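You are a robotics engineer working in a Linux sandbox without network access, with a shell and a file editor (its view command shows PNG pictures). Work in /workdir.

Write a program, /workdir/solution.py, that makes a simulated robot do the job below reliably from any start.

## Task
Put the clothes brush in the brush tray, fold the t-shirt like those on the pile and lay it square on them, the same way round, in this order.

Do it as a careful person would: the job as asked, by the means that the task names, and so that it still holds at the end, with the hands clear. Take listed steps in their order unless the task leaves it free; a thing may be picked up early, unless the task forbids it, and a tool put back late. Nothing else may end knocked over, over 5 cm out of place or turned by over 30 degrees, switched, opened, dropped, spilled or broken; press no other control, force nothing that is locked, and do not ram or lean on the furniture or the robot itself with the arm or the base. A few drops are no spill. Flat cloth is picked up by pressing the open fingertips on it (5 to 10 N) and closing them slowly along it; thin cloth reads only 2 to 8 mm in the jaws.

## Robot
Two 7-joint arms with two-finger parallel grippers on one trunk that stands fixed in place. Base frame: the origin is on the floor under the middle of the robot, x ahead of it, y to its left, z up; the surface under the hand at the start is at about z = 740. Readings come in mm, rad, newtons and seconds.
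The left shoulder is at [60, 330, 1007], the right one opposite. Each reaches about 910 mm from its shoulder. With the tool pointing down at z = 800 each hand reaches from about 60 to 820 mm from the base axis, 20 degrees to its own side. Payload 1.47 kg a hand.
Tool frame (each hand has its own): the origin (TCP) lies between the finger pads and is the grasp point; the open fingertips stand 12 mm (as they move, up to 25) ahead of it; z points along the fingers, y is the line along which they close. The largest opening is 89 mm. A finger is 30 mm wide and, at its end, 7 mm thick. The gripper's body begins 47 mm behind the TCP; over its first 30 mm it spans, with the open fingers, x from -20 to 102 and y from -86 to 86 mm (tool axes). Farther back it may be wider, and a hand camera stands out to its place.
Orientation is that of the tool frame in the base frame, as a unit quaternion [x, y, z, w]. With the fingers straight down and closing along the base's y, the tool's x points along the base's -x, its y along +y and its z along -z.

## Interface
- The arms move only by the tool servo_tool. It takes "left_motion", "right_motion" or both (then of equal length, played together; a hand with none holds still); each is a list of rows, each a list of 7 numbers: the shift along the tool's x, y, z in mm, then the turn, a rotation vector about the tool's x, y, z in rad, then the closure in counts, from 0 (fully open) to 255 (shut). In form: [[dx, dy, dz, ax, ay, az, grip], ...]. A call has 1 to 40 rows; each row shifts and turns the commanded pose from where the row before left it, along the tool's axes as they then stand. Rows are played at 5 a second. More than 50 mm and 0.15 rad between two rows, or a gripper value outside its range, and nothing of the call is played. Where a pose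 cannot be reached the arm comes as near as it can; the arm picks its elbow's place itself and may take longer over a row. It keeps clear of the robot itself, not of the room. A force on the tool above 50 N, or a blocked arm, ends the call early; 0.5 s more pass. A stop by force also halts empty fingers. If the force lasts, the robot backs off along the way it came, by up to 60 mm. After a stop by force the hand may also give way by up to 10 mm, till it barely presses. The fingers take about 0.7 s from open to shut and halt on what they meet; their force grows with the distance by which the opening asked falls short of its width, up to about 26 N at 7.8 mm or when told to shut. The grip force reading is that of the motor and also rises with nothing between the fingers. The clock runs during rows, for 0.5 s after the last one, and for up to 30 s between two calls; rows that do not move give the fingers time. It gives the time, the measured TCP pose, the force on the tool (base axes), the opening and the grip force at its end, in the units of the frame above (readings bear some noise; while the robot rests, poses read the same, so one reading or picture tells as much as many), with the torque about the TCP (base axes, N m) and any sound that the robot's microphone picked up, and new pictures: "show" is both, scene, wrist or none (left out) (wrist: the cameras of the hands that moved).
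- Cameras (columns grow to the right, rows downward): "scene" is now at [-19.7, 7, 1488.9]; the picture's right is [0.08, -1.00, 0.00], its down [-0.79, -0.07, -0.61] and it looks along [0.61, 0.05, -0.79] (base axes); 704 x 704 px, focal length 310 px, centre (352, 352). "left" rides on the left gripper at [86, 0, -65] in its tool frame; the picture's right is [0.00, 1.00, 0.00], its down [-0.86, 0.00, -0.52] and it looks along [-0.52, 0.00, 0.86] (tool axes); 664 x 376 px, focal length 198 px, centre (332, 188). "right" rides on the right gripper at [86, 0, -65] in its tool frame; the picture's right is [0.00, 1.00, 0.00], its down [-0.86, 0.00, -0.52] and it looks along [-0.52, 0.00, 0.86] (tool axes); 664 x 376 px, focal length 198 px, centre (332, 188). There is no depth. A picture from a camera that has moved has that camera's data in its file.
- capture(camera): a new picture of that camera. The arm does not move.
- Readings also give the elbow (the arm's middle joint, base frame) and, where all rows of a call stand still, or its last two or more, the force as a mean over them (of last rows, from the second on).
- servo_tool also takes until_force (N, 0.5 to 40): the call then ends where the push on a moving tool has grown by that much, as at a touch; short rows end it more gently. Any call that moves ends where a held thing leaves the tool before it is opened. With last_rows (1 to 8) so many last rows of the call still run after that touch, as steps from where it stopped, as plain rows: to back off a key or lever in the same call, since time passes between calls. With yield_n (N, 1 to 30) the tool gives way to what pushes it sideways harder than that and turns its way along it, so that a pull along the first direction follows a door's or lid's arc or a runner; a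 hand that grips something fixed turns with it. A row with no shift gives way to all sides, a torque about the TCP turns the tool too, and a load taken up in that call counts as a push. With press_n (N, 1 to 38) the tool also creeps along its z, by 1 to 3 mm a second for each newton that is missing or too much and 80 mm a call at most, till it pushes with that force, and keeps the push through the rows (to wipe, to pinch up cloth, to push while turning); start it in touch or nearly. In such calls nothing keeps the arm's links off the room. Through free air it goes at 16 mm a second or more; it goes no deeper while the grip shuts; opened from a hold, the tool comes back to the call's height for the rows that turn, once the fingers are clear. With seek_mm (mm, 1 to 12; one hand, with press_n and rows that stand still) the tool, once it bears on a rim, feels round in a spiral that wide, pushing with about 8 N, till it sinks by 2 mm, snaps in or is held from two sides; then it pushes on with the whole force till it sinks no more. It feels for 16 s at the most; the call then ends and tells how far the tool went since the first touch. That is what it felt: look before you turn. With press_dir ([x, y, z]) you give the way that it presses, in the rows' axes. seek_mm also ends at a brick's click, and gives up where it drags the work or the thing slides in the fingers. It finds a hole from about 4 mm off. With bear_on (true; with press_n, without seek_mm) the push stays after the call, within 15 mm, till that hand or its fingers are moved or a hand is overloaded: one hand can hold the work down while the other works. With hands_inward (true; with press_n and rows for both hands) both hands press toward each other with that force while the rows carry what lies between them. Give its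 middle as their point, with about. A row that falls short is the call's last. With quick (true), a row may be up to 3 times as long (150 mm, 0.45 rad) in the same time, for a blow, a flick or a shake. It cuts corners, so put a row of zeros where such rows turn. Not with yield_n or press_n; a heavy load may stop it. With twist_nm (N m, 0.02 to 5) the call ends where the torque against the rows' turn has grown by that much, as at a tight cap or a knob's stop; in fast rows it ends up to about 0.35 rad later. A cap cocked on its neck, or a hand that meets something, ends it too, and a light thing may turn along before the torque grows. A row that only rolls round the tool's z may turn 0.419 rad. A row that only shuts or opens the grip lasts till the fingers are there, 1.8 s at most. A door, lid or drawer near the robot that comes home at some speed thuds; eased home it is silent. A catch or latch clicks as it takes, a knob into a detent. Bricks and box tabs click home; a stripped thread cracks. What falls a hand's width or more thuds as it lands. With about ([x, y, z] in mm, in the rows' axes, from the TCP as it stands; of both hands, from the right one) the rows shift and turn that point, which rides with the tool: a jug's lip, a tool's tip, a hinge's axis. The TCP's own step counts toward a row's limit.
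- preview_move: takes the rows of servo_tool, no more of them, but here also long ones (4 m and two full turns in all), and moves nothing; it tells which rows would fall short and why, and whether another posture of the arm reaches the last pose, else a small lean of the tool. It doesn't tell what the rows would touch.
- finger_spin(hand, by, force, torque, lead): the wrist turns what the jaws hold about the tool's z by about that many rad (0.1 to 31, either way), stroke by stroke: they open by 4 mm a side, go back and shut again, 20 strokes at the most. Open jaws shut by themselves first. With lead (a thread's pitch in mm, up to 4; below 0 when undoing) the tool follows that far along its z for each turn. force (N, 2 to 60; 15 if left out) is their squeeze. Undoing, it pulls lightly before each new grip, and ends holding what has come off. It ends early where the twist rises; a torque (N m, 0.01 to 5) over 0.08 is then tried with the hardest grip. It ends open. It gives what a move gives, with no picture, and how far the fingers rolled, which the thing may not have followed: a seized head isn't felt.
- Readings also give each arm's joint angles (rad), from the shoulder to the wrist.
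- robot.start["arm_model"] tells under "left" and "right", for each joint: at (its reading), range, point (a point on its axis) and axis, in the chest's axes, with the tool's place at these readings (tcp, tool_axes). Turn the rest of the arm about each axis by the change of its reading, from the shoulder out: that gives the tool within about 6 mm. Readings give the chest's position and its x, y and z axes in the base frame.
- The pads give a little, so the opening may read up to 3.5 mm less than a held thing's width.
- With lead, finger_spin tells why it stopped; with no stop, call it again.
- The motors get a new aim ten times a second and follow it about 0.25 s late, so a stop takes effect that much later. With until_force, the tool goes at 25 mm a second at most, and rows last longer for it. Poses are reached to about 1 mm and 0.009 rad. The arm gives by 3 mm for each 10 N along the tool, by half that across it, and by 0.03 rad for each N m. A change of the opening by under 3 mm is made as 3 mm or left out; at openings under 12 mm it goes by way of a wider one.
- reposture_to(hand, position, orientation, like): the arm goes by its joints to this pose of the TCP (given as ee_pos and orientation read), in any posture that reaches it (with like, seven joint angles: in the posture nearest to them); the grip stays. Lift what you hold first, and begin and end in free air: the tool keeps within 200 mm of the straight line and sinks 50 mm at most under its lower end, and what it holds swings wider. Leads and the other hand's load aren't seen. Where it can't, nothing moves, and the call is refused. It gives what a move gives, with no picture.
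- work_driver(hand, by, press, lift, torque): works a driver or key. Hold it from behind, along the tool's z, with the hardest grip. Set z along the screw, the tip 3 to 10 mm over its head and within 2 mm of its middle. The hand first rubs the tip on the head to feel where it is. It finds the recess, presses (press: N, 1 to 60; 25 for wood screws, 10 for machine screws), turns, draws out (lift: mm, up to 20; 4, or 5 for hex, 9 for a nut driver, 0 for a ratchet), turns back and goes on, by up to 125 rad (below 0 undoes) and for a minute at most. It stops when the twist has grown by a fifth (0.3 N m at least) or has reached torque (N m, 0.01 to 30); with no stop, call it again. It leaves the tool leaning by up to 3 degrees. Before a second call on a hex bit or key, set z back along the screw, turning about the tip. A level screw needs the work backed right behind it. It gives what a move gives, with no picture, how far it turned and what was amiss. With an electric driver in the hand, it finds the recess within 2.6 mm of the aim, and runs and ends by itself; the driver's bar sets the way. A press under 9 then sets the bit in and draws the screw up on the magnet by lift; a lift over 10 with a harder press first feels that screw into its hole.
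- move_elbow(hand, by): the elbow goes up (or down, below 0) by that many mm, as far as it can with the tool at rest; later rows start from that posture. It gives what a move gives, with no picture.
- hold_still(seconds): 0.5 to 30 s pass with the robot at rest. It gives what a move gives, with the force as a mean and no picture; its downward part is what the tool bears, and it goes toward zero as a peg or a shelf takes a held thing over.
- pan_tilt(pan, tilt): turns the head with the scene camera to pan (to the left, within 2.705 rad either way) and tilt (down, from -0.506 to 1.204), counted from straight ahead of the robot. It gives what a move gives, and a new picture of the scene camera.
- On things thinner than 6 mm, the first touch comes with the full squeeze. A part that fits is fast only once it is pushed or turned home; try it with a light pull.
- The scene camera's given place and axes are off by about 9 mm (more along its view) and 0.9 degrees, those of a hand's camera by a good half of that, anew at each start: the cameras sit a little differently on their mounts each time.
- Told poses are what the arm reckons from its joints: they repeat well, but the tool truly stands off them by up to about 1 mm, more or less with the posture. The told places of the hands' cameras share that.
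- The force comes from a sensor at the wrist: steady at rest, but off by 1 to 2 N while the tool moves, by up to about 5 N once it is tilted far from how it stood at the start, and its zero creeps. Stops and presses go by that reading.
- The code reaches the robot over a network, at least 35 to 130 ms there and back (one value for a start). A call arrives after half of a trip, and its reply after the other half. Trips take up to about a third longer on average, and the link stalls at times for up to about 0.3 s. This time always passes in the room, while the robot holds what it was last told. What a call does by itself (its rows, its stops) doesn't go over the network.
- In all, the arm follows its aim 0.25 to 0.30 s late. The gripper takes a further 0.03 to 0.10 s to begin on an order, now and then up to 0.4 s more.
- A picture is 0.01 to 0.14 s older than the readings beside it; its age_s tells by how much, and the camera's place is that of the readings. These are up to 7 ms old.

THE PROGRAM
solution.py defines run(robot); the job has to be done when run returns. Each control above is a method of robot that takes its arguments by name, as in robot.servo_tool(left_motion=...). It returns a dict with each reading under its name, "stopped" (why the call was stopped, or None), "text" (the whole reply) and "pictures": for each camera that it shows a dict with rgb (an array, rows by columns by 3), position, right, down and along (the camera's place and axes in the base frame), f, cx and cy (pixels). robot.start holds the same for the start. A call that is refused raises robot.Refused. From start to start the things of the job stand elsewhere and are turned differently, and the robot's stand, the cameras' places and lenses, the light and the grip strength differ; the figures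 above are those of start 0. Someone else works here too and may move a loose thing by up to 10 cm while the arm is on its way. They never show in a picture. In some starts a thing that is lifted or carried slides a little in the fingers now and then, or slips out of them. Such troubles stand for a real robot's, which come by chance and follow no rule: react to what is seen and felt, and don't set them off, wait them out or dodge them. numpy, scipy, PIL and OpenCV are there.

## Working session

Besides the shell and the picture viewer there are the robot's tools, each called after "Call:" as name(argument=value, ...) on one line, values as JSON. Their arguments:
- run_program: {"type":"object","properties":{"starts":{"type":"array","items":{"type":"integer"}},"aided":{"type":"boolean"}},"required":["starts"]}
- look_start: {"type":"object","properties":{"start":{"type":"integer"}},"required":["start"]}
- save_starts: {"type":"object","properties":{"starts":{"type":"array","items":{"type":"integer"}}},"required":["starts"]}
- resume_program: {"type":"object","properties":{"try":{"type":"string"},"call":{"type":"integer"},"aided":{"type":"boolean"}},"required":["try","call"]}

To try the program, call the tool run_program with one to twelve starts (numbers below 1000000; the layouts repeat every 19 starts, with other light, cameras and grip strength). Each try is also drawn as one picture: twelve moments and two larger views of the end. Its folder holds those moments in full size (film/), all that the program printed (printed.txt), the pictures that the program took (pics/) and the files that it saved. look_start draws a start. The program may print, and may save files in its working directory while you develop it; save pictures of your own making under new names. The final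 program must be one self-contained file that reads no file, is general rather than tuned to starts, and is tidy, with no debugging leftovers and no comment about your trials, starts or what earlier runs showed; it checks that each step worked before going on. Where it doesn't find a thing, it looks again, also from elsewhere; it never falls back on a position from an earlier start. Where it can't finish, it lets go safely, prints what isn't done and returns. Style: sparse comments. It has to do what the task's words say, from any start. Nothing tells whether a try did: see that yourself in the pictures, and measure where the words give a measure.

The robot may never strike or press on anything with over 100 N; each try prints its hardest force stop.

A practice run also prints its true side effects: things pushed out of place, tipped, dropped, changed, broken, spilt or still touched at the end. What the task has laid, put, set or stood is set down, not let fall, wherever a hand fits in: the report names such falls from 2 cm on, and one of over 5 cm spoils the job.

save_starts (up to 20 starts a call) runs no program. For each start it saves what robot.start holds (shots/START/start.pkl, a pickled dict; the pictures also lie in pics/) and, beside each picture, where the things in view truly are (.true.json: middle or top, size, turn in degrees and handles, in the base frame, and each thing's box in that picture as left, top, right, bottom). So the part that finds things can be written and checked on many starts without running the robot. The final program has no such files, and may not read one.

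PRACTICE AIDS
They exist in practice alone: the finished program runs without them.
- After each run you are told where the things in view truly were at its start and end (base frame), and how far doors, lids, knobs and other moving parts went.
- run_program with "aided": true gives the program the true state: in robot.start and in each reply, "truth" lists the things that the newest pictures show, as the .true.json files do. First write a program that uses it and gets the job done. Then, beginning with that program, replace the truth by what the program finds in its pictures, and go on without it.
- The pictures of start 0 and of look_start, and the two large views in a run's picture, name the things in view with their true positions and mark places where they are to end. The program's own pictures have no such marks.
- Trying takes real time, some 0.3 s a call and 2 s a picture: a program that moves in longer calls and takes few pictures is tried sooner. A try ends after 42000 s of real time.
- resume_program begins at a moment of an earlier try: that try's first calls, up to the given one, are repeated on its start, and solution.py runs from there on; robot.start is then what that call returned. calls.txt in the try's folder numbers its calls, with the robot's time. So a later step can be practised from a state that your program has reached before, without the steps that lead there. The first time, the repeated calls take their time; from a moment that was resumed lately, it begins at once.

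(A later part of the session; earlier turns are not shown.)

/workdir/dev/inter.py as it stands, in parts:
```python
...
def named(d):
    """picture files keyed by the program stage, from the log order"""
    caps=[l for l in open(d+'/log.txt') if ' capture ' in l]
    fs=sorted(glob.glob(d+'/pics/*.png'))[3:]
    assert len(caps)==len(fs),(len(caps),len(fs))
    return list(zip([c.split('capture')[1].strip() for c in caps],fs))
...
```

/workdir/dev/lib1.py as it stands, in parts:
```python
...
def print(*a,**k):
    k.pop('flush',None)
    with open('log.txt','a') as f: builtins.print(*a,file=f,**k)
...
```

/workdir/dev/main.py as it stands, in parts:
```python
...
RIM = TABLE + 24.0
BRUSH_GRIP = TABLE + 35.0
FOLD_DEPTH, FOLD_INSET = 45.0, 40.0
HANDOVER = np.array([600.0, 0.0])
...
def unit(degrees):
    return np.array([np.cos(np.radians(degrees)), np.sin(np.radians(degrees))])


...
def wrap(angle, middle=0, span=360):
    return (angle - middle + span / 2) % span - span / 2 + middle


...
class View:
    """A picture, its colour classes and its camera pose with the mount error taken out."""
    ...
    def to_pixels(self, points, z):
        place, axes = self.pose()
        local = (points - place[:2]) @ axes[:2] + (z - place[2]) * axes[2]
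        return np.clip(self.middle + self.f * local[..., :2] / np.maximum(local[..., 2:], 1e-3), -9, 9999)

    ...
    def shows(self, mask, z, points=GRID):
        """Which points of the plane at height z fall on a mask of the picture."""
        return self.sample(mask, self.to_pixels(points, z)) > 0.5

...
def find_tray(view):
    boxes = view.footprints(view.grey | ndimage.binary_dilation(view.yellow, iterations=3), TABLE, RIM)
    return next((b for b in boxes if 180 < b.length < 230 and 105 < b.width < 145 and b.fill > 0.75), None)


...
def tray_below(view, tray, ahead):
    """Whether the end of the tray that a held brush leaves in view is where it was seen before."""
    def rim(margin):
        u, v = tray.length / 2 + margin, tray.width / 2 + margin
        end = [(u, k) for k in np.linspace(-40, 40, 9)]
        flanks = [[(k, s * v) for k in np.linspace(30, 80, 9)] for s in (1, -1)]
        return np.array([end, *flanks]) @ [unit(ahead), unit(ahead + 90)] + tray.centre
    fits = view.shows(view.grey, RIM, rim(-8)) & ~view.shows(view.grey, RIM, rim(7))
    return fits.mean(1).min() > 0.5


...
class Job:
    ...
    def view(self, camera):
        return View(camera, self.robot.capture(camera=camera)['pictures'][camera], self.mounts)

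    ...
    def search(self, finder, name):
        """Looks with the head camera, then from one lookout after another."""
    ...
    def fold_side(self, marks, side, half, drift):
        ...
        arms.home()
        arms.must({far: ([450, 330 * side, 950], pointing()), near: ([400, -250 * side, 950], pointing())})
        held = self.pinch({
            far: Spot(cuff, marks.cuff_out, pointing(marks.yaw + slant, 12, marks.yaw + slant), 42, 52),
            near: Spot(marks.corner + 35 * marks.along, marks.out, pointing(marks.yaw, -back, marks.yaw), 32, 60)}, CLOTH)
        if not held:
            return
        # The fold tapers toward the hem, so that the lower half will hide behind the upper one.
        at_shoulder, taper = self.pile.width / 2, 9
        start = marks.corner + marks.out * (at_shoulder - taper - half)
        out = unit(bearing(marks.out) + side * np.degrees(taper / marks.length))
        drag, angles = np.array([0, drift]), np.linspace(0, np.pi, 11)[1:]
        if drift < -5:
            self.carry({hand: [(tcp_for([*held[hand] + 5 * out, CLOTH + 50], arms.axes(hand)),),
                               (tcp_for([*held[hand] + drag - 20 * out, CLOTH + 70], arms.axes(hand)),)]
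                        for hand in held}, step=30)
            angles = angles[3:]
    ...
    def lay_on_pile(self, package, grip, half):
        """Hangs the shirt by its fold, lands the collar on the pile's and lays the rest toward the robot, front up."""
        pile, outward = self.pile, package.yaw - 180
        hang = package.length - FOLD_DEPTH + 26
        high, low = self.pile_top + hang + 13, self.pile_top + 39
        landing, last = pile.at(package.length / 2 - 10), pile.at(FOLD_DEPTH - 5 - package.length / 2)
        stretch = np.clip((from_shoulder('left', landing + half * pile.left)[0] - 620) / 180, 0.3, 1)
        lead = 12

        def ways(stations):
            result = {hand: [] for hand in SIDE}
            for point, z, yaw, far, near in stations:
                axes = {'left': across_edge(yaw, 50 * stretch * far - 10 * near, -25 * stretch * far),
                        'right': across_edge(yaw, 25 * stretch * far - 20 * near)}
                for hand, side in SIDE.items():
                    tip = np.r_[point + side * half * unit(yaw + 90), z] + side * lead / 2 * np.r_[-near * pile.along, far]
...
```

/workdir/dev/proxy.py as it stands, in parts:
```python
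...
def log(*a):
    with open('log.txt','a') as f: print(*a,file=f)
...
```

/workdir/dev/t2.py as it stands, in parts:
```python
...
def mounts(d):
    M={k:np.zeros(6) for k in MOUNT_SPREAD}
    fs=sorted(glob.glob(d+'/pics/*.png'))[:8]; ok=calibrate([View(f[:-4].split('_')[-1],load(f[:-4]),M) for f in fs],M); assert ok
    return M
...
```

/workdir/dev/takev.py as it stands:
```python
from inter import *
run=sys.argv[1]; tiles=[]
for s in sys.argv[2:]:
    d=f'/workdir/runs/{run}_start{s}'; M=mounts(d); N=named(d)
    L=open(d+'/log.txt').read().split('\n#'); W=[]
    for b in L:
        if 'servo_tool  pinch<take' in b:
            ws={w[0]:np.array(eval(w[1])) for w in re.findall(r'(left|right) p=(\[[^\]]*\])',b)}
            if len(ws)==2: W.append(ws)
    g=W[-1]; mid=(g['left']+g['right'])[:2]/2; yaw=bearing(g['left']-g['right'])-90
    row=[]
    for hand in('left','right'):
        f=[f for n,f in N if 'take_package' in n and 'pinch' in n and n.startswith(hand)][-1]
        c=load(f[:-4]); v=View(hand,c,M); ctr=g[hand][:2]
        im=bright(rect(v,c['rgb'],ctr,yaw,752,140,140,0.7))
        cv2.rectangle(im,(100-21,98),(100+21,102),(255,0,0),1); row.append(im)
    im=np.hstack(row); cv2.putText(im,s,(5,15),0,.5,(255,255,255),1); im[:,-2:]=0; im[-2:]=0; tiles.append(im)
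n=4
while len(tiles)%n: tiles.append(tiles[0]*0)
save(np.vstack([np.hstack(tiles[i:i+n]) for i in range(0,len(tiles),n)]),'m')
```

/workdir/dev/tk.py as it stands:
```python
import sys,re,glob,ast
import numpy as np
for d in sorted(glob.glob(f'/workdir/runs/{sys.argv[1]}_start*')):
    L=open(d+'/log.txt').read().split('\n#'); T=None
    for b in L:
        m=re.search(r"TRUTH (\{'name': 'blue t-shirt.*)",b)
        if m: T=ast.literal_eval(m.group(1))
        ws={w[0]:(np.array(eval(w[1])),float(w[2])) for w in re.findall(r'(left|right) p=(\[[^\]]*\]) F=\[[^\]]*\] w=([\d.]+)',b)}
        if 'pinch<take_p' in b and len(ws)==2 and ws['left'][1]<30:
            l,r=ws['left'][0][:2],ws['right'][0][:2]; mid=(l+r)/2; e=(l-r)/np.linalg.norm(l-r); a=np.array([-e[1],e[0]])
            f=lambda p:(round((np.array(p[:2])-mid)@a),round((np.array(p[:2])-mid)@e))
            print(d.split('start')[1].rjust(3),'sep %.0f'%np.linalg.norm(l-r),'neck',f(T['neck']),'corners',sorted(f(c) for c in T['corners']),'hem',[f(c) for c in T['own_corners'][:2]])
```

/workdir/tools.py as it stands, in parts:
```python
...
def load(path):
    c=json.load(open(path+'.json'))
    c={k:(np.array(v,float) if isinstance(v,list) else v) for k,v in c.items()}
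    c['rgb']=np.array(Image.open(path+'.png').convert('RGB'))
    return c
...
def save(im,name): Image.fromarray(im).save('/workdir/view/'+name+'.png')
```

View /workdir/view/m.png

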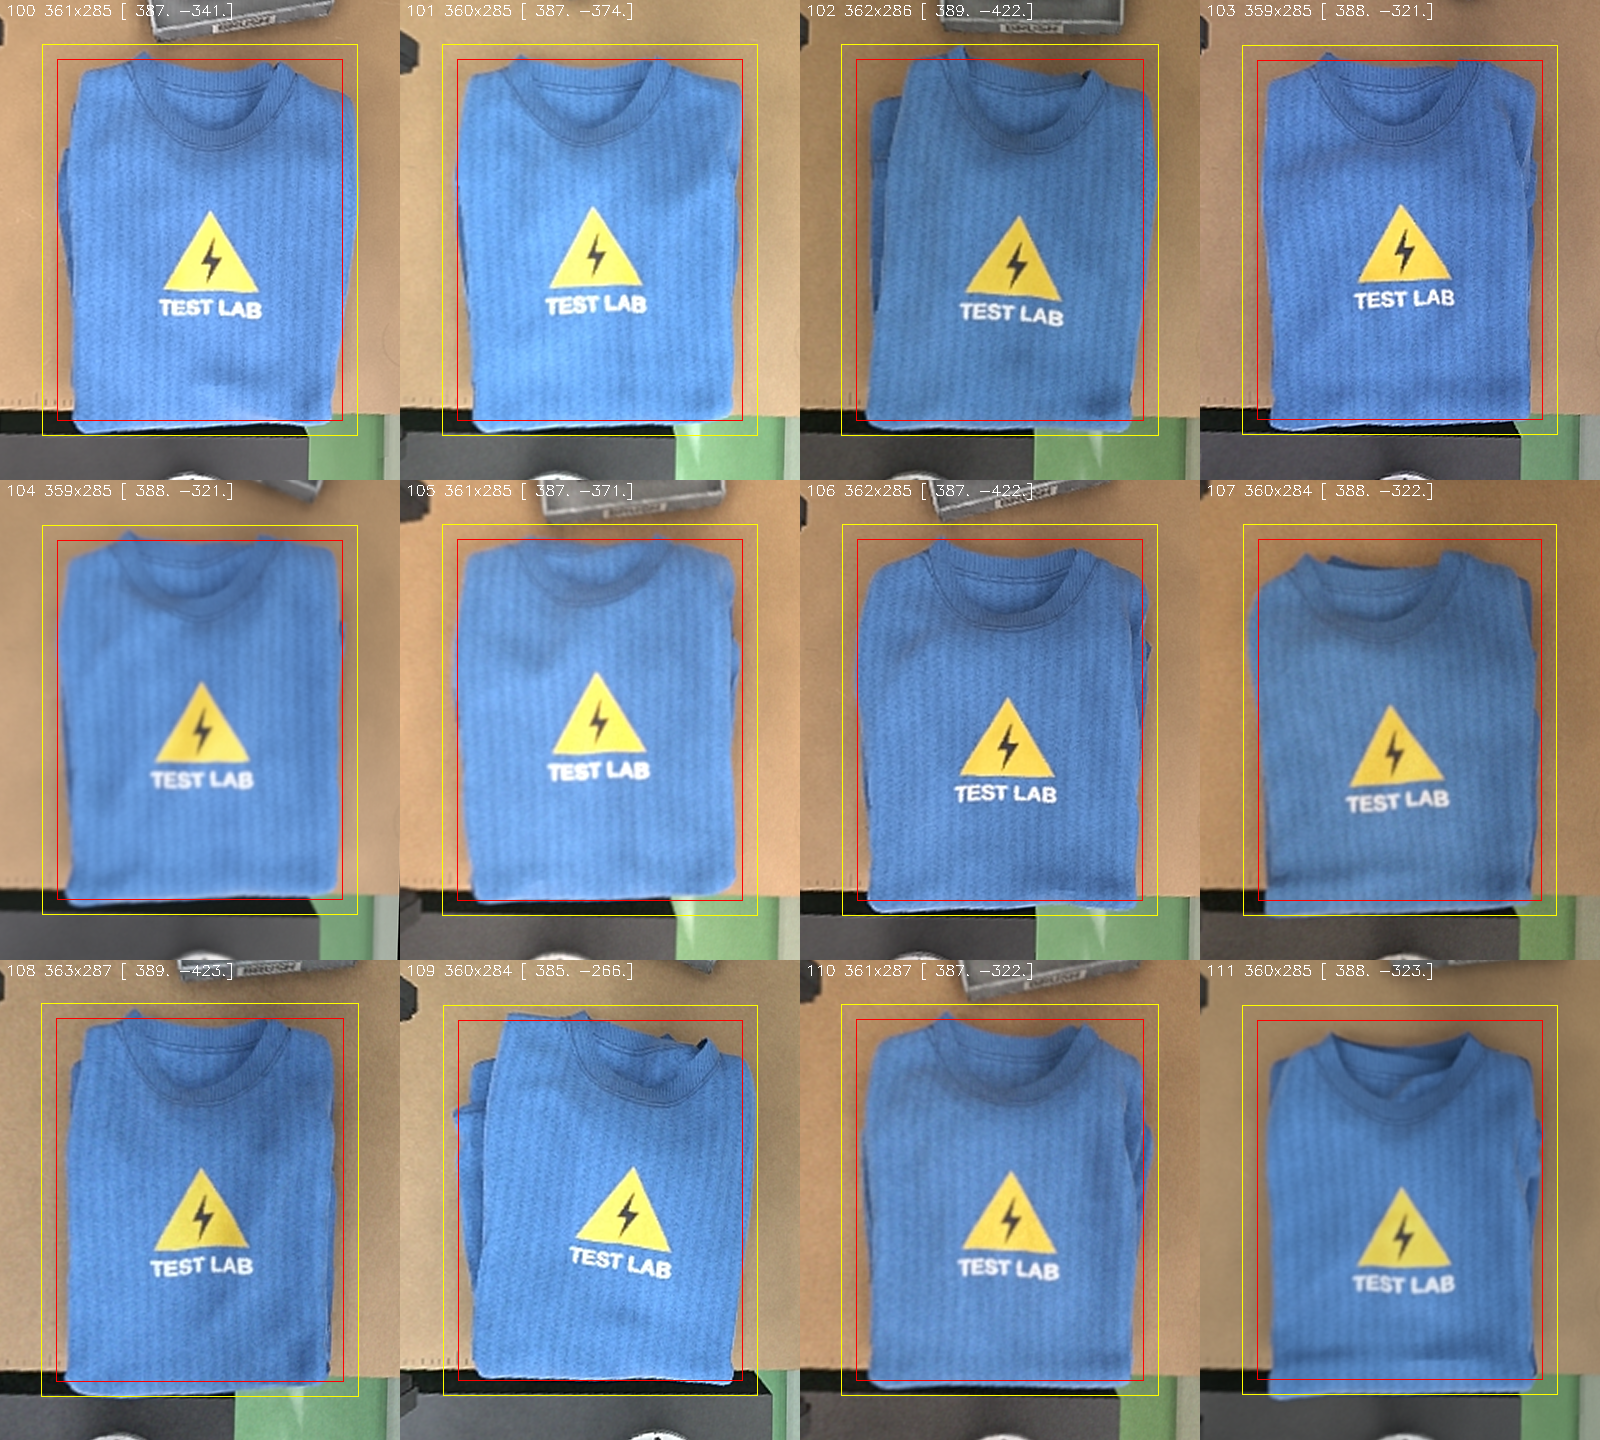

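```bash
cd /workdir/dev; python tk.py 016; python takev.py 016 109 102 100 110 107 111 101 103; cp ../view/m.png ../view/m1.png; python inter.py 016 109 102 107 111 103
```

```text
100 sep 191 neck (305, -6) corners [(-34, -128), (-34, 125), (292, 132), (301, -130)] hem [(275, 28), (262, -45)]
101 sep 163 neck (303, -1) corners [(-32, -130), (-32, 124), (293, 125), (301, -126)] hem [(273, 27), (253, -53)]
102 sep 189 neck (293, -7) corners [(-48, 131), (-45, -129), (281, 129), (289, -132)] hem [(263, 32), (250, -51)]
103 sep 165 neck (297, -10) corners [(-46, -129), (-44, 124), (285, 127), (289, -134)] hem [(261, 31), (264, -26)]
104 sep 190 neck (302, 1) corners [(-36, 128), (-30, -136), (286, 131), (299, -126)] hem [(275, 31), (271, -25)]
105 sep 163 neck (304, -3) corners [(-30, 129), (-29, -133), (297, 122), (299, -127)] hem [(271, 33), (276, -26)]
106 sep 194 neck (295, -8) corners [(-45, 128), (-41, -134), (284, 130), (289, -132)] hem [(263, 29), (267, -28)]
107 sep 166 neck (290, -4) corners [(-44, -130), (-41, 125), (276, 132), (287, -127)] hem [(262, 29), (242, -52)]
108 sep 164 neck (297, -2) corners [(-46, 131), (-42, -127), (283, 134), (294, -128)] hem [(262, 36), (252, -44)]
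109 sep 188 neck (289, -8) corners [(-46, -130), (-46, 127), (274, 128), (285, -133)] hem [(264, 28), (268, -26)]
110 sep 166 neck (301, -8) corners [(-36, -128), (-33, 128), (288, 129), (295, -129)] hem [(273, 33), (276, -24)]
111 sep 168 neck (291, -7) corners [(-48, -127), (-47, 126), (279, 131), (285, -131)] hem [(261, 31), (253, -65)]
```

View /workdir/view/m1.png

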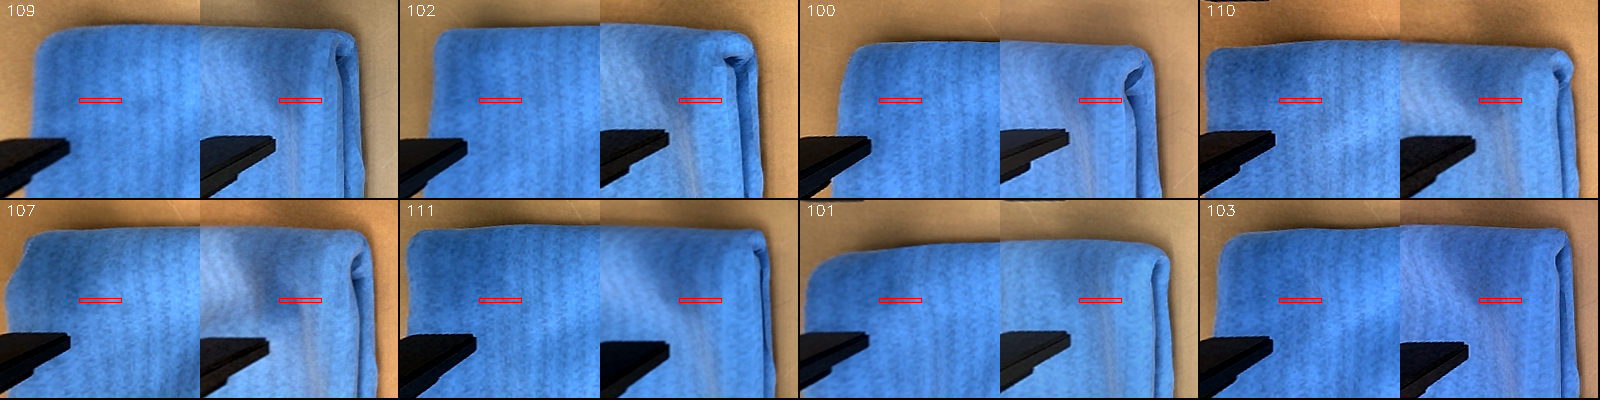

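View /workdir/view/m.png

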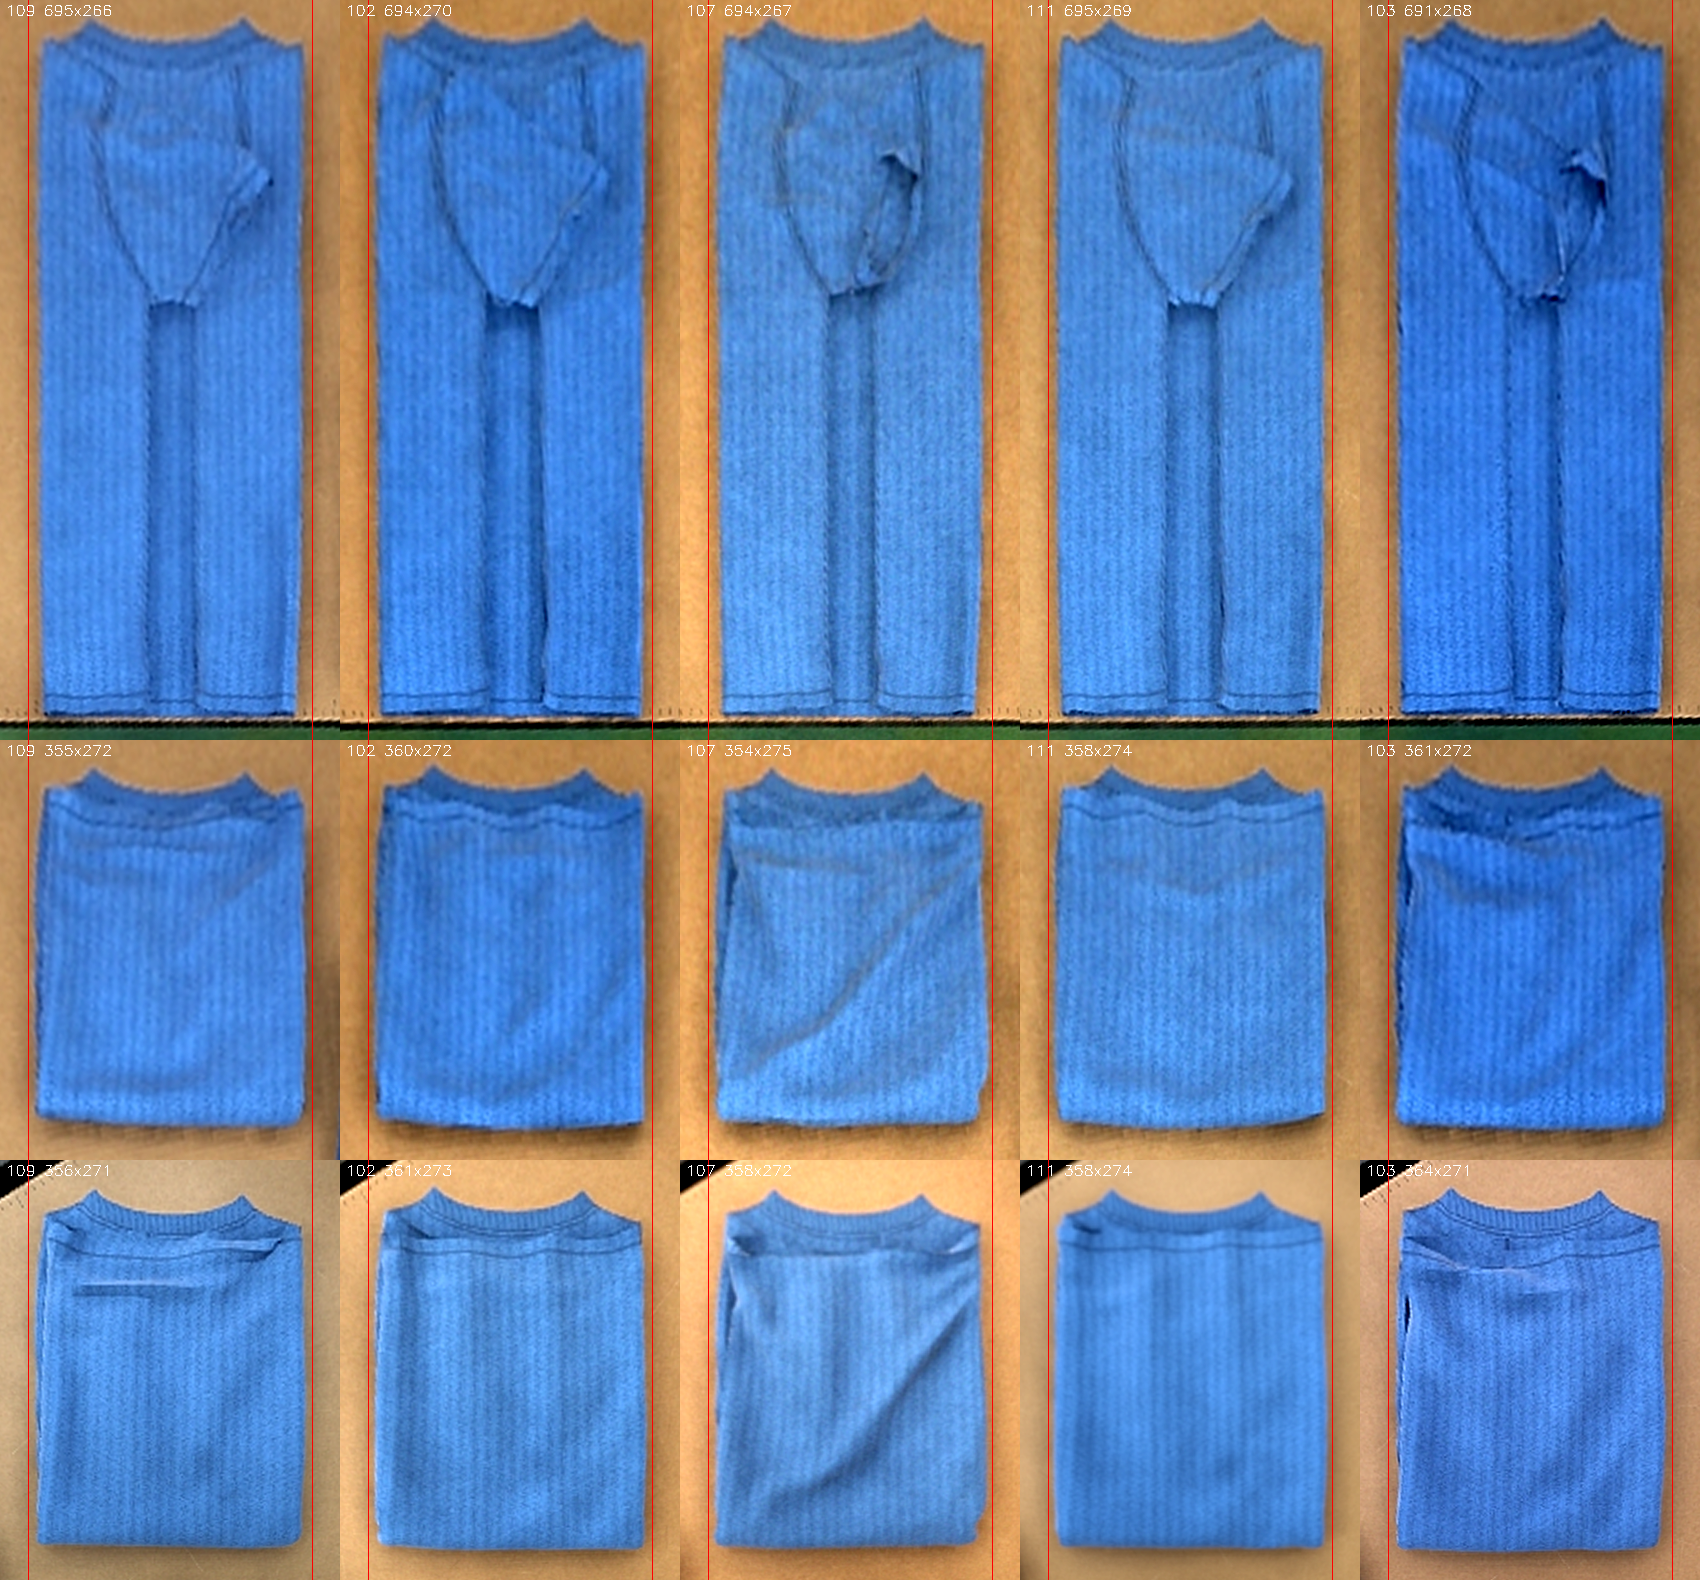

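```bash
cd /workdir/runs; for s in 100 103 108 109; do echo == $s; python - <<E
import re
L=open('016_start$s/log.txt').read().split('\n#')
for b in L:
    h=b.split('\n')[0]
    if 'measure_pile' in h: break
    if 'servo_tool' in h and re.search('brush|tray',h) and 'park' not in h.split('servo_tool')[1][:12]:
        m=re.findall(r'(left|right) p=(\[[^\]]*\]) F=(\[[^\]]*\]) w=([\d.]+)',b); t=re.findall(r'TEXT (.*)',b)
        print(h.split(' ')[0],h.split('servo_tool')[1].strip()[:34],*[f'{x[0][0]} {x[1]} w={x[3]}' for x in m],t[0][:150] if t else '')
E
done
```

```text
== 100
16 take_brush<stow_brush<_run_code l [510.7, 480.2, 900.6] w=88.9 
18 take_brush<stow_brush<_run_code l [514.7, 484.2, 829.7] w=88.9 
20 take_brush<stow_brush<_run_code l [515.8, 483.9, 815.5] w=74.8 
21 take_brush<stow_brush<_run_code l [516.3, 483.5, 774.8] w=74.8 
22 take_brush<stow_brush<_run_code l [516.4, 483.6, 775.0] w=42.0 
24 carry_brush<hand_brush_over<stow_b l [601.1, 0.4, 798.8] w=42.0 
25 set_brush_down<hand_brush_over<sto l [602.3, 0.4, 777.8] w=42.0 ["stopped in row 8 (left hand): the force on the tool changed by as much as was asked; the commanded pose now lies on the row's line, as far along as 
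26 stow_brush<_run_code<_run_module_a l [601.8, 0.6, 777.5] w=62.0 
27 rise<stow_brush<_run_code l [601.5, 0.4, 898.8] w=62.0 
33 take_brush<stow_brush<_run_code r [597.6, 0.4, 898.5] w=88.9 
35 take_brush<stow_brush<_run_code r [600.4, -0.3, 830.0] w=88.9 
37 take_brush<stow_brush<_run_code r [599.3, 0.0, 815.8] w=74.8 
38 take_brush<stow_brush<_run_code r [598.9, 0.2, 774.5] w=74.8 
39 take_brush<stow_brush<_run_code r [598.8, 0.1, 774.4] w=41.6 
41 carry_brush<put_in_tray<stow_brush r [696.0, -391.9, 818.6] w=41.6 
43 carry_brush<hand_brush_over<put_in r [601.9, 1.0, 819.2] w=41.6 
44 set_brush_down<hand_brush_over<put r [601.4, 1.0, 774.4] w=41.6 ["stopped in row 14 (right hand): the force on the tool changed by as much as was asked; the commanded pose now lies on the row's line, as far along a
45 stow_brush<_run_code<_run_module_a r [601.4, 1.0, 773.4] w=61.6 
46 rise<stow_brush<_run_code r [601.7, -0.2, 899.7] w=61.6 
52 take_brush<stow_brush<_run_code r [599.8, 0.9, 900.2] w=88.9 
54 take_brush<stow_brush<_run_code r [602.7, 2.1, 830.2] w=88.9 
56 take_brush<stow_brush<_run_code r [603.3, 0.5, 815.5] w=74.8 
57 take_brush<stow_brush<_run_code r [602.8, 0.1, 775.0] w=74.8 
58 take_brush<stow_brush<_run_code r [602.7, 0.1, 775.2] w=42.0 
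60 carry_brush<put_in_tray<stow_brush r [697.1, -391.1, 817.8] w=42.0 
62 carry_brush<put_in_tray<stow_brush r [690.9, -370.4, 818.6] w=42.0 
63 set_brush_down<put_in_tray<stow_br r [691.8, -371.1, 776.0] w=42.0 ["stopped in row 13 (right hand): the force on the tool changed by as much as was asked; the commanded pose now lies on the row's line, as far along a
64 stow_brush<_run_code<_run_module_a r [690.9, -370.7, 776.1] w=61.6 
65 rise<stow_brush<_run_code r [690.0, -370.4, 898.0] w=61.6 
== 103
16 take_brush<stow_brush<_run_code l [549.4, 556.3, 900.6] w=88.7 
18 take_brush<stow_brush<_run_code l [552.9, 559.5, 829.3] w=88.7 
20 take_brush<stow_brush<_run_code l [555.7, 560.5, 816.1] w=74.8 
21 take_brush<stow_brush<_run_code l [554.4, 558.8, 774.2] w=74.8 
22 take_brush<stow_brush<_run_code l [554.8, 558.8, 773.9] w=42.2 
24 carry_brush<hand_brush_over<stow_b l [598.2, 0.2, 800.3] w=42.2 
25 set_brush_down<hand_brush_over<sto l [599.0, -0.1, 776.8] w=42.2 ["stopped in row 9 (left hand): the force on the tool changed by as much as was asked; the commanded pose now lies on the row's line, as far along as 
26 stow_brush<_run_code<_run_module_a l [598.1, -0.5, 776.0] w=61.5 
27 rise<stow_brush<_run_code l [599.1, -0.2, 900.8] w=61.9 
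33 take_brush<stow_brush<_run_code r [596.2, 0.5, 897.2] w=88.7 
35 take_brush<stow_brush<_run_code r [596.6, -0.5, 830.0] w=88.7 
37 take_brush<stow_brush<_run_code r [596.7, 0.3, 815.4] w=74.8 
38 take_brush<stow_brush<_run_code r [595.4, 0.3, 774.3] w=74.8 
39 take_brush<stow_brush<_run_code r [595.6, 0.3, 774.5] w=42.2 
41 carry_brush<put_in_tray<stow_brush r [622.9, -59.4, 819.1] w=0.0 ['stopped in row 5 (right hand): the held thing left the tool; the commanded pose is now the measured one']
42 stow_brush<_run_code<_run_module_a r [623.2, -59.6, 819.1] w=61.9 
43 rise<stow_brush<_run_code r [622.8, -59.1, 900.0] w=61.9 
49 take_brush<stow_brush<_run_code r [602.0, -1.8, 898.2] w=88.7 
51 take_brush<stow_brush<_run_code r [604.5, -3.1, 830.4] w=88.7 
53 take_brush<stow_brush<_run_code r [602.8, -2.6, 815.5] w=74.8 
54 take_brush<stow_brush<_run_code r [603.5, -2.9, 774.2] w=74.8 
55 take_brush<stow_brush<_run_code r [603.4, -2.8, 774.4] w=42.2 
57 carry_brush<put_in_tray<stow_brush r [763.4, -361.9, 819.1] w=42.2 
60 carry_brush<put_in_tray<stow_brush r [775.3, -344.5, 819.0] w=42.2 
61 set_brush_down<put_in_tray<stow_br r [774.9, -343.6, 782.8] w=42.2 ["stopped in row 11 (right hand): the force on the tool changed by as much as was asked; the commanded pose now lies on the row's line, as far along a
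62 stow_brush<_run_code<_run_module_a r [775.7, -343.6, 782.7] w=61.9 
63 rise<stow_brush<_run_code r [773.8, -344.5, 898.4] w=61.9 
== 108
16 take_brush<stow_brush<_run_code l [334.1, 499.3, 899.5] w=88.8 
18 take_brush<stow_brush<_run_code l [339.4, 502.2, 830.5] w=88.8 
20 take_brush<stow_brush<_run_code l [339.9, 502.9, 815.1] w=74.8 
21 take_brush<stow_brush<_run_code l [339.3, 502.6, 774.8] w=74.8 
22 take_brush<stow_brush<_run_code l [339.3, 502.5, 774.9] w=42.0 
24 carry_brush<hand_brush_over<stow_b l [600.0, 0.6, 797.0] w=42.0 
25 set_brush_down<hand_brush_over<sto l [600.8, 0.3, 778.2] w=42.0 ["stopped in row 8 (left hand): the force on the tool changed by as much as was asked; the commanded pose now lies on the row's line, as far along as 
26 stow_brush<_run_code<_run_module_a l [600.8, 0.3, 778.0] w=62.0 
27 rise<stow_brush<_run_code l [600.2, 0.4, 899.0] w=62.0 
33 take_brush<stow_brush<_run_code r [596.6, 0.6, 901.8] w=88.8 
35 take_brush<stow_brush<_run_code r [600.0, -2.1, 829.9] w=88.8 
37 take_brush<stow_brush<_run_code r [599.2, -0.4, 815.0] w=74.8 
38 take_brush<stow_brush<_run_code r [598.9, -1.7, 775.3] w=74.8 
39 take_brush<stow_brush<_run_code r [599.0, -1.5, 775.7] w=41.6 
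41 carry_brush<put_in_tray<stow_brush r [715.6, -504.1, 820.0] w=41.6 
43 carry_brush<hand_brush_over<put_in r [602.0, 0.5, 818.8] w=41.6 
44 set_brush_down<hand_brush_over<put r [602.3, 0.6, 775.5] w=41.6 ["stopped in row 13 (right hand): the force on the tool changed by as much as was asked; the commanded pose now lies on the row's line, as far along a
45 stow_brush<_run_code<_run_module_a r [602.0, 0.4, 775.2] w=62.0 
46 rise<stow_brush<_run_code r [601.6, 1.1, 898.1] w=62.0 
52 take_brush<stow_brush<_run_code r [599.1, 1.1, 899.4] w=88.8 
54 take_brush<stow_brush<_run_code r [603.9, 0.0, 829.2] w=88.8 
56 take_brush<stow_brush<_run_code r [601.3, -0.4, 815.3] w=74.8 
57 take_brush<stow_brush<_run_code r [600.6, -0.1, 775.5] w=74.8 
58 take_brush<stow_brush<_run_code r [600.8, -0.0, 775.5] w=42.0 
60 carry_brush<put_in_tray<stow_brush r [714.0, -504.9, 816.4] w=42.0 
62 carry_brush<put_in_tray<stow_brush r [711.4, -482.9, 819.0] w=42.0 
63 set_brush_down<put_in_tray<stow_br r [711.5, -482.5, 776.5] w=42.0 ["stopped in row 12 (right hand): the force on the tool changed by as much as was asked; the commanded pose now lies on the row's line, as far along a
64 stow_brush<_run_code<_run_module_a r [711.5, -482.5, 776.6] w=62.0 
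65 rise<stow_brush<_run_code r [710.4, -483.3, 899.4] w=62.0 
== 109
16 take_brush<stow_brush<_run_code l [352.0, 583.7, 899.9] w=88.8 
18 take_brush<stow_brush<_run_code l [356.0, 587.0, 830.5] w=88.8 
20 take_brush<stow_brush<_run_code l [356.4, 586.5, 814.6] w=74.8 
21 take_brush<stow_brush<_run_code l [357.0, 586.5, 774.6] w=74.8 
22 take_brush<stow_brush<_run_code l [356.6, 586.3, 774.5] w=42.1 
24 carry_brush<hand_brush_over<stow_b l [600.9, 1.1, 800.2] w=42.1 
25 set_brush_down<hand_brush_over<sto l [601.7, 0.5, 777.5] w=42.1 ["stopped in row 8 (left hand): the force on the tool changed by as much as was asked; the commanded pose now lies on the row's line, as far along as 
26 stow_brush<_run_code<_run_module_a l [601.2, 0.5, 777.0] w=61.6 
27 rise<stow_brush<_run_code l [601.0, 1.3, 901.0] w=62.1 
33 take_brush<stow_brush<_run_code r [598.1, -0.5, 898.9] w=88.8 
35 take_brush<stow_brush<_run_code r [598.5, 0.2, 830.5] w=88.8 
37 take_brush<stow_brush<_run_code r [598.3, 0.5, 815.4] w=74.8 
38 take_brush<stow_brush<_run_code r [597.9, -1.1, 773.9] w=74.8 
39 take_brush<stow_brush<_run_code r [598.0, -0.9, 774.4] w=42.1 
41 carry_brush<put_in_tray<stow_brush r [619.5, -54.7, 819.4] w=0.0 ['stopped in row 5 (right hand): the held thing left the tool; the commanded pose is now the measured one']
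42 stow_brush<_run_code<_run_module_a r [619.5, -54.6, 819.4] w=62.1 
43 rise<stow_brush<_run_code r [619.6, -54.4, 900.9] w=62.1 
49 take_brush<stow_brush<_run_code r [604.8, -8.2, 896.5] w=87.2 
51 take_brush<stow_brush<_run_code r [604.8, -8.3, 830.2] w=87.2 
53 take_brush<stow_brush<_run_code r [605.4, -7.9, 815.9] w=75.3 
54 take_brush<stow_brush<_run_code r [605.9, -7.8, 775.3] w=75.3 
55 take_brush<stow_brush<_run_code r [605.7, -7.8, 775.7] w=42.1 
57 carry_brush<put_in_tray<stow_brush r [733.8, -340.1, 818.0] w=42.1 
60 carry_brush<put_in_tray<stow_brush r [742.6, -323.1, 819.1] w=42.1 
61 set_brush_down<put_in_tray<stow_br r [742.6, -323.3, 776.8] w=42.1 ["stopped in row 13 (right hand): the force on the tool changed by as much as was asked; the commanded pose now lies on the row's line, as far along a
62 stow_brush<_run_code<_run_module_a r [742.7, -323.2, 776.8] w=62.1 
63 rise<stow_brush<_run_code r [742.9, -324.1, 901.2] w=62.1 
```

```bash
cd /workdir/dev; cat t2.py; cat > trayv.py <<'E'
from inter import *
import json
tiles=[]
for rs in sys.argv[1:]:
    run,s=rs.split(':'); d=f'/workdir/runs/{run}_start{s}'; M=mounts(d); N=named(d)
    k=[i for i,(n,f) in enumerate(N) if n.startswith('right view<put_in_tray')][0]
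    f0=[f for n,f in N[:k] if n.startswith('scene') and 'loose_brush' in n][-2]
    tray=find_tray(View('scene',load(f0[:-4]),M))
    c=load(N[k][1][:-4]); v=View('right',c,M); ahead=wrap(tray.yaw,-90,180)
    def rim(margin):
        u, w = tray.length / 2 + margin, tray.width / 2 + margin
        end = [(u, k) for k in np.linspace(-40, 40, 9)]
        flanks = [[(k, s * w) for k in np.linspace(30, 80, 9)] for s in (1, -1)]
        return np.array([end, *flanks]) @ [unit(ahead), unit(ahead + 90)] + tray.centre
    im=c['rgb'].copy(); g=im.copy(); g[v.grey]=(255,0,255)
    for m,col in((-8,(0,255,0)),(7,(255,0,0))):
        for p in v.to_pixels(rim(m),RIM).reshape(-1,2):
            for x in(im,g): cv2.circle(x,tuple(np.round(p).astype(int).tolist()),2,col,-1)
    print(s,tray.centre,tray.yaw,tray.length,tray.width,tray_below(v,tray,ahead),v.shows(v.grey,RIM,rim(-8)).mean(1),v.shows(v.grey,RIM,rim(7)).mean(1))
    tiles.append(np.hstack([im,g]))
save(np.vstack(tiles[:4]),'m')
E
python trayv.py 016:100 016:108 016:103 016:101 016:102 016:104 016:105 016:106 016:107 016:109 016:110 016:111
```

```text
import sys,glob
sys.path.insert(0,'/workdir'); sys.path.insert(0,'/workdir/dev')
from tools import load,save
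from main import *
def mounts(d):
    M={k:np.zeros(6) for k in MOUNT_SPREAD}
    fs=sorted(glob.glob(d+'/pics/*.png'))[:8]; ok=calibrate([View(f[:-4].split('_')[-1],load(f[:-4]),M) for f in fs],M); assert ok
    return M
def classes(v):
    im=np.zeros(v.blue.shape+(3,),'u1'); im[v.blue]=(0,0,255); im[v.wood]=(120,70,20); im[v.yellow]=(255,255,0); im[v.grey]=128; return im
if __name__=='__main__':
    d='/workdir/runs/010_start2'; M=mounts(d); ims=[]
    fs=sorted(glob.glob(d+'/pics/*.png')); fs=[[f for f in fs if 'scene' in f][-1]]+[f for f in fs if 'right' in f][-4:-2]
    for f in fs:
        c=load(f[:-4]); v=View(f[:-4].split('_')[-1],c,M)
        print([(b.centre.round(),round(b.length),round(b.width),round(b.fill,2)) for b in v.footprints(v.grey|v.yellow,740,764)])
        ims.append(np.vstack([x[150:526,20:684] if 'scene' in f else x for x in(c['rgb'],classes(v))]))
    save(np.hstack(ims),'m')
100 [ 691.83376498 -374.05220292] -78.90627670288086 205.15118766434267 128.87809567159638 False [1.         0.11111111 1.        ] [0. 0. 0.]
108 [ 711.42000001 -486.93999995] -81.86989784240723 209.04086536258166 128.43069283615137 False [1.         0.11111111 1.        ] [0. 0. 0.]
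103 [ 773.4788988 -347.0036697] 54.865806579589844 205.96697874167577 126.1248412109968 True [1. 1. 1.] [0. 0. 0.]
101 [ 761.59999939 -392.20000048] -63.43494987487793 205.92940109162691 128.11423430868882 True [1. 1. 1.] [0. 0. 0.]
102 [ 687. -450.] -90.0 201.99999999999994 128.0 True [1. 1. 1.] [0. 0. 0.]
104 [ 733.8493149  -372.06849301] 69.44395446777344 205.88567842970983 126.29769835933257 True [1. 1. 1.] [0. 0. 0.]
105 [ 684.00402657 -395.77718115] -81.57303142547607 204.67679889948516 129.71715790853864 True [1. 1. 1.] [0. 0. 0.]
106 [ 696.6849557  -430.12566376] -75.37912559509277 207.3872837816008 127.4536834401897 True [1. 1. 1.] [0. 0. 0.]
107 [ 759.10625709 -385.23917063] -75.01836776733398 204.20876000626413 127.4178684344439 True [1. 1. 1.] [0. 0. 0.]
109 [ 741.65817966 -324.15866905] 65.13629913330078 208.20293374408698 127.47441978058919 True [1. 1. 1.] [0. 0. 0.]
110 [ 696.32626002 -363.2997346 ] -78.11134243011475 203.89027184433627 125.7092937488228 True [1. 1. 1.] [0. 0. 0.]
111 [ 723.32786232 -398.51087412] -83.01894235610962 205.9056038625522 127.75461841617891 True [1. 1. 1.] [0. 0. 0.]
```

View /workdir/view/m.png

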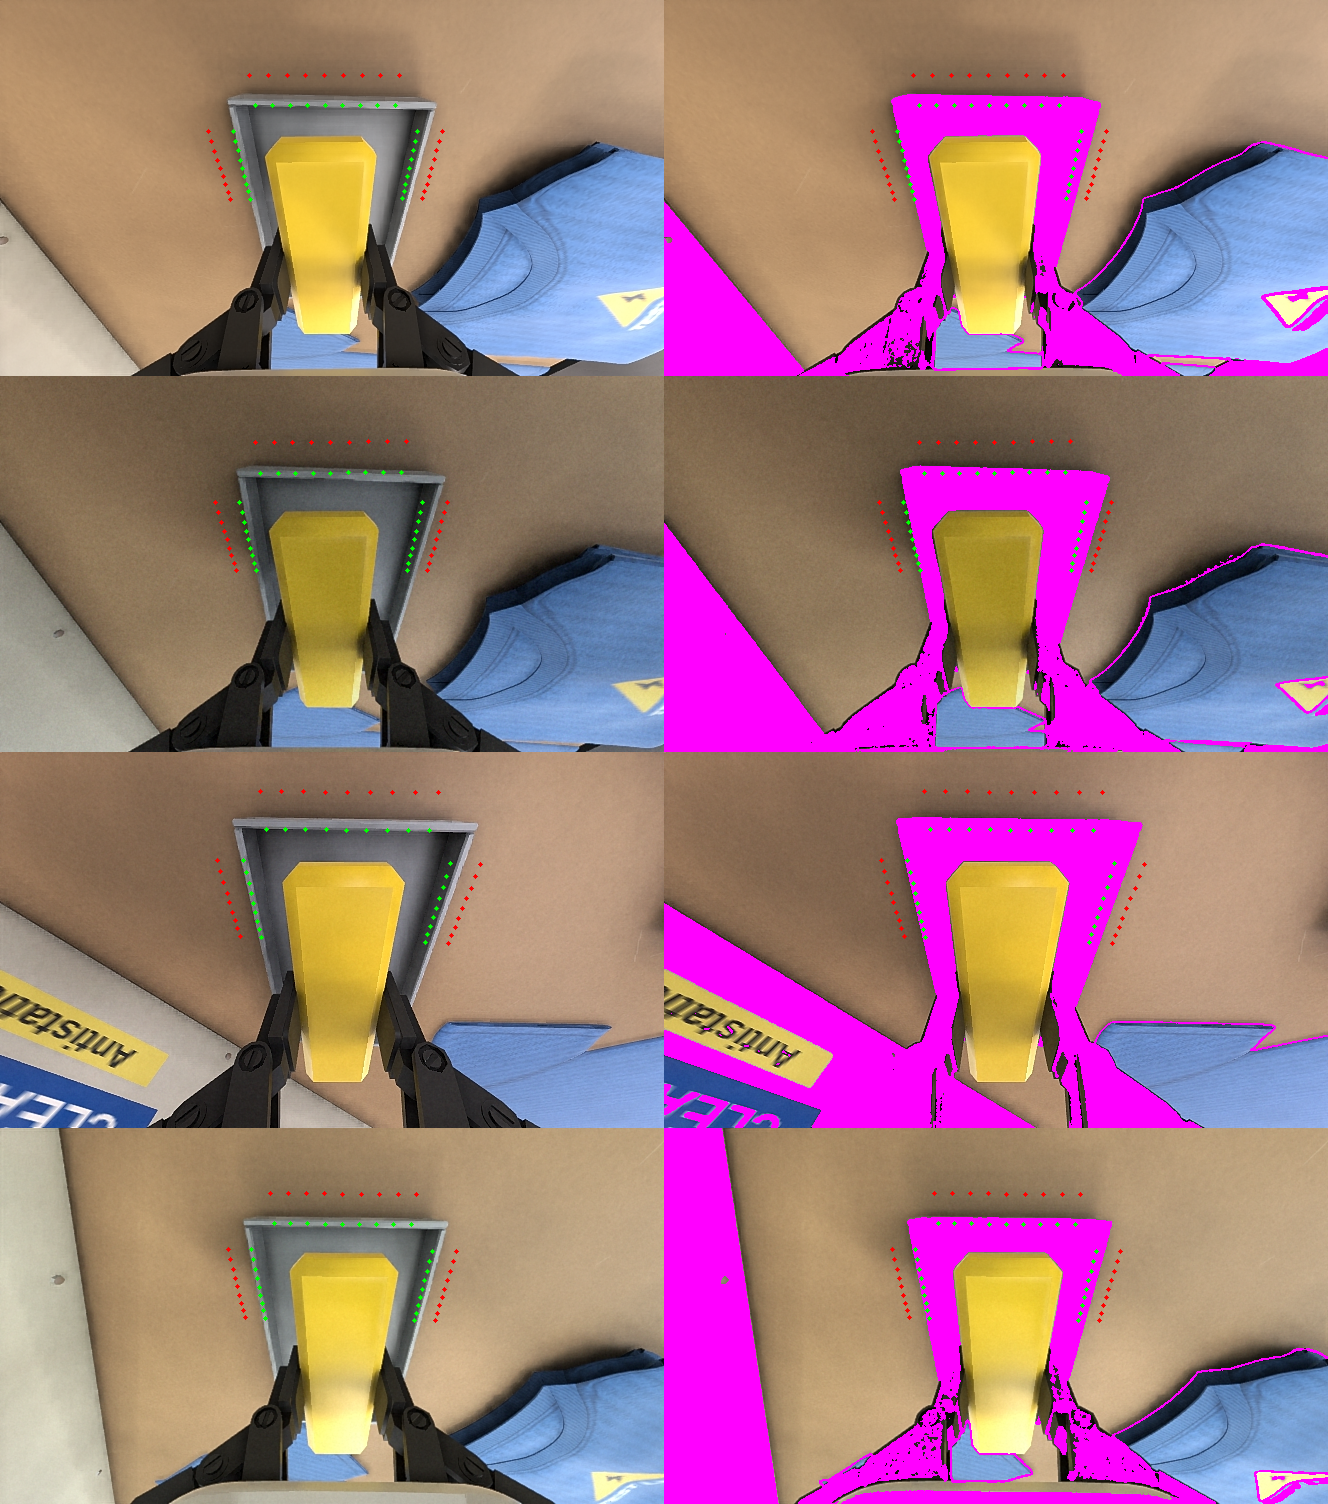

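```bash
cd /workdir/dev; cp main.py main016.py; python - <<'E'
s=open('main.py').read()
for a,b in [("view.shows(view.grey, RIM, rim(-8)) & ~view.shows(view.grey, RIM, rim(7))","view.shows(view.grey | view.yellow, RIM, rim(-15)) & ~view.shows(view.grey, RIM, rim(8))"),
("self.pile.width / 2, 9","self.pile.width / 2 + 4, 9"),
("= 45.0, 40.0","= 45.0, 55.0"),
("lead = 12","lead = 10"),
("FOLD_DEPTH - 5 - package","FOLD_DEPTH - 3 - package")]:
    assert s.count(a)==1,a; s=s.replace(a,b)
open('main.py','w').write(s)
E
python trayv.py 016:100 016:108 016:103 016:101 016:102 016:104 016:105 016:106 016:107 016:109 016:110 016:111 014:0 014:3 014:14 014:1 014:2 | cut -c1-120; awk 'length>120{print FNR": "length}' main.py
```

```text
100 [ 691.83376498 -374.05220292] -78.90627670288086 205.15118766434267 128.87809567159638 True [1.         0.11111111 1
108 [ 711.42000001 -486.93999995] -81.86989784240723 209.04086536258166 128.43069283615137 True [1.         0.11111111 1
103 [ 773.4788988 -347.0036697] 54.865806579589844 205.96697874167577 126.1248412109968 True [1. 1. 1.] [0. 0. 0.]
101 [ 761.59999939 -392.20000048] -63.43494987487793 205.92940109162691 128.11423430868882 True [1. 1. 1.] [0. 0. 0.]
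102 [ 687. -450.] -90.0 201.99999999999994 128.0 True [1. 1. 1.] [0. 0. 0.]
104 [ 733.8493149  -372.06849301] 69.44395446777344 205.88567842970983 126.29769835933257 True [1. 1. 1.] [0. 0. 0.]
105 [ 684.00402657 -395.77718115] -81.57303142547607 204.67679889948516 129.71715790853864 True [1. 1. 1.] [0. 0. 0.]
106 [ 696.6849557  -430.12566376] -75.37912559509277 207.3872837816008 127.4536834401897 True [1. 1. 1.] [0. 0. 0.]
107 [ 759.10625709 -385.23917063] -75.01836776733398 204.20876000626413 127.4178684344439 True [1. 1. 1.] [0. 0. 0.]
109 [ 741.65817966 -324.15866905] 65.13629913330078 208.20293374408698 127.47441978058919 True [1. 1. 1.] [0. 0. 0.]
110 [ 696.32626002 -363.2997346 ] -78.11134243011475 203.89027184433627 125.7092937488228 True [1. 1. 1.] [0. 0. 0.]
111 [ 723.32786232 -398.51087412] -83.01894235610962 205.9056038625522 127.75461841617891 True [1. 1. 1.] [0. 0. 0.]
0 [ 706.05196503 -502.16026206] -79.15969467163086 206.37186748748388 128.25918454902512 True [1.         0.44444444 1. 
3 [ 743.36127942 -282.63330186] -52.480892181396484 205.10310196149328 124.00350640753481 True [1. 1. 1.] [0. 0. 0.]
14 [ 744.04573774 -324.1205821 ] 65.77225494384766 206.99995446420158 126.56847772275785 True [1. 1. 1.] [0. 0. 0.]
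1 [ 703.66965084 -372.69471798] -83.92754364013672 204.89765269663508 128.13929157986888 True [1. 1. 1.] [0. 0. 0.]
2 [ 742.58660434 -330.99769095] 80.21759033203125 205.75237611461353 125.28445848036222 True [1. 1. 1.] [0. 0. 0.]
652: 127
659: 122
706: 121
713: 124
722: 127
761: 121
802: 123
```

Call:
save_starts(starts=[112,113,114,115,116,117,118,119,120,121,124,128])

```text
shots/112: start.pkl, pics/000_scene.true.json, pics/000_right.true.json, pics/000_left.true.json
shots/113: start.pkl, pics/000_scene.true.json, pics/000_right.true.json, pics/000_left.true.json
shots/114: start.pkl, pics/000_scene.true.json, pics/000_right.true.json, pics/000_left.true.json
shots/115: start.pkl, pics/000_scene.true.json, pics/000_right.true.json, pics/000_left.true.json
shots/116: start.pkl, pics/000_scene.true.json, pics/000_right.true.json, pics/000_left.true.json
shots/117: start.pkl, pics/000_scene.true.json, pics/000_right.true.json, pics/000_left.true.json
shots/118: start.pkl, pics/000_scene.true.json, pics/000_right.true.json, pics/000_left.true.json
shots/119: start.pkl, pics/000_scene.true.json, pics/000_right.true.json, pics/000_left.true.json
shots/120: start.pkl, pics/000_scene.true.json, pics/000_right.true.json, pics/000_left.true.json
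shots/121: start.pkl, pics/000_scene.true.json, pics/000_right.true.json, pics/000_left.true.json
shots/124: start.pkl, pics/000_scene.true.json, pics/000_right.true.json, pics/000_left.true.json
shots/128: start.pkl, pics/000_scene.true.json, pics/000_right.true.json, pics/000_left.true.json
```

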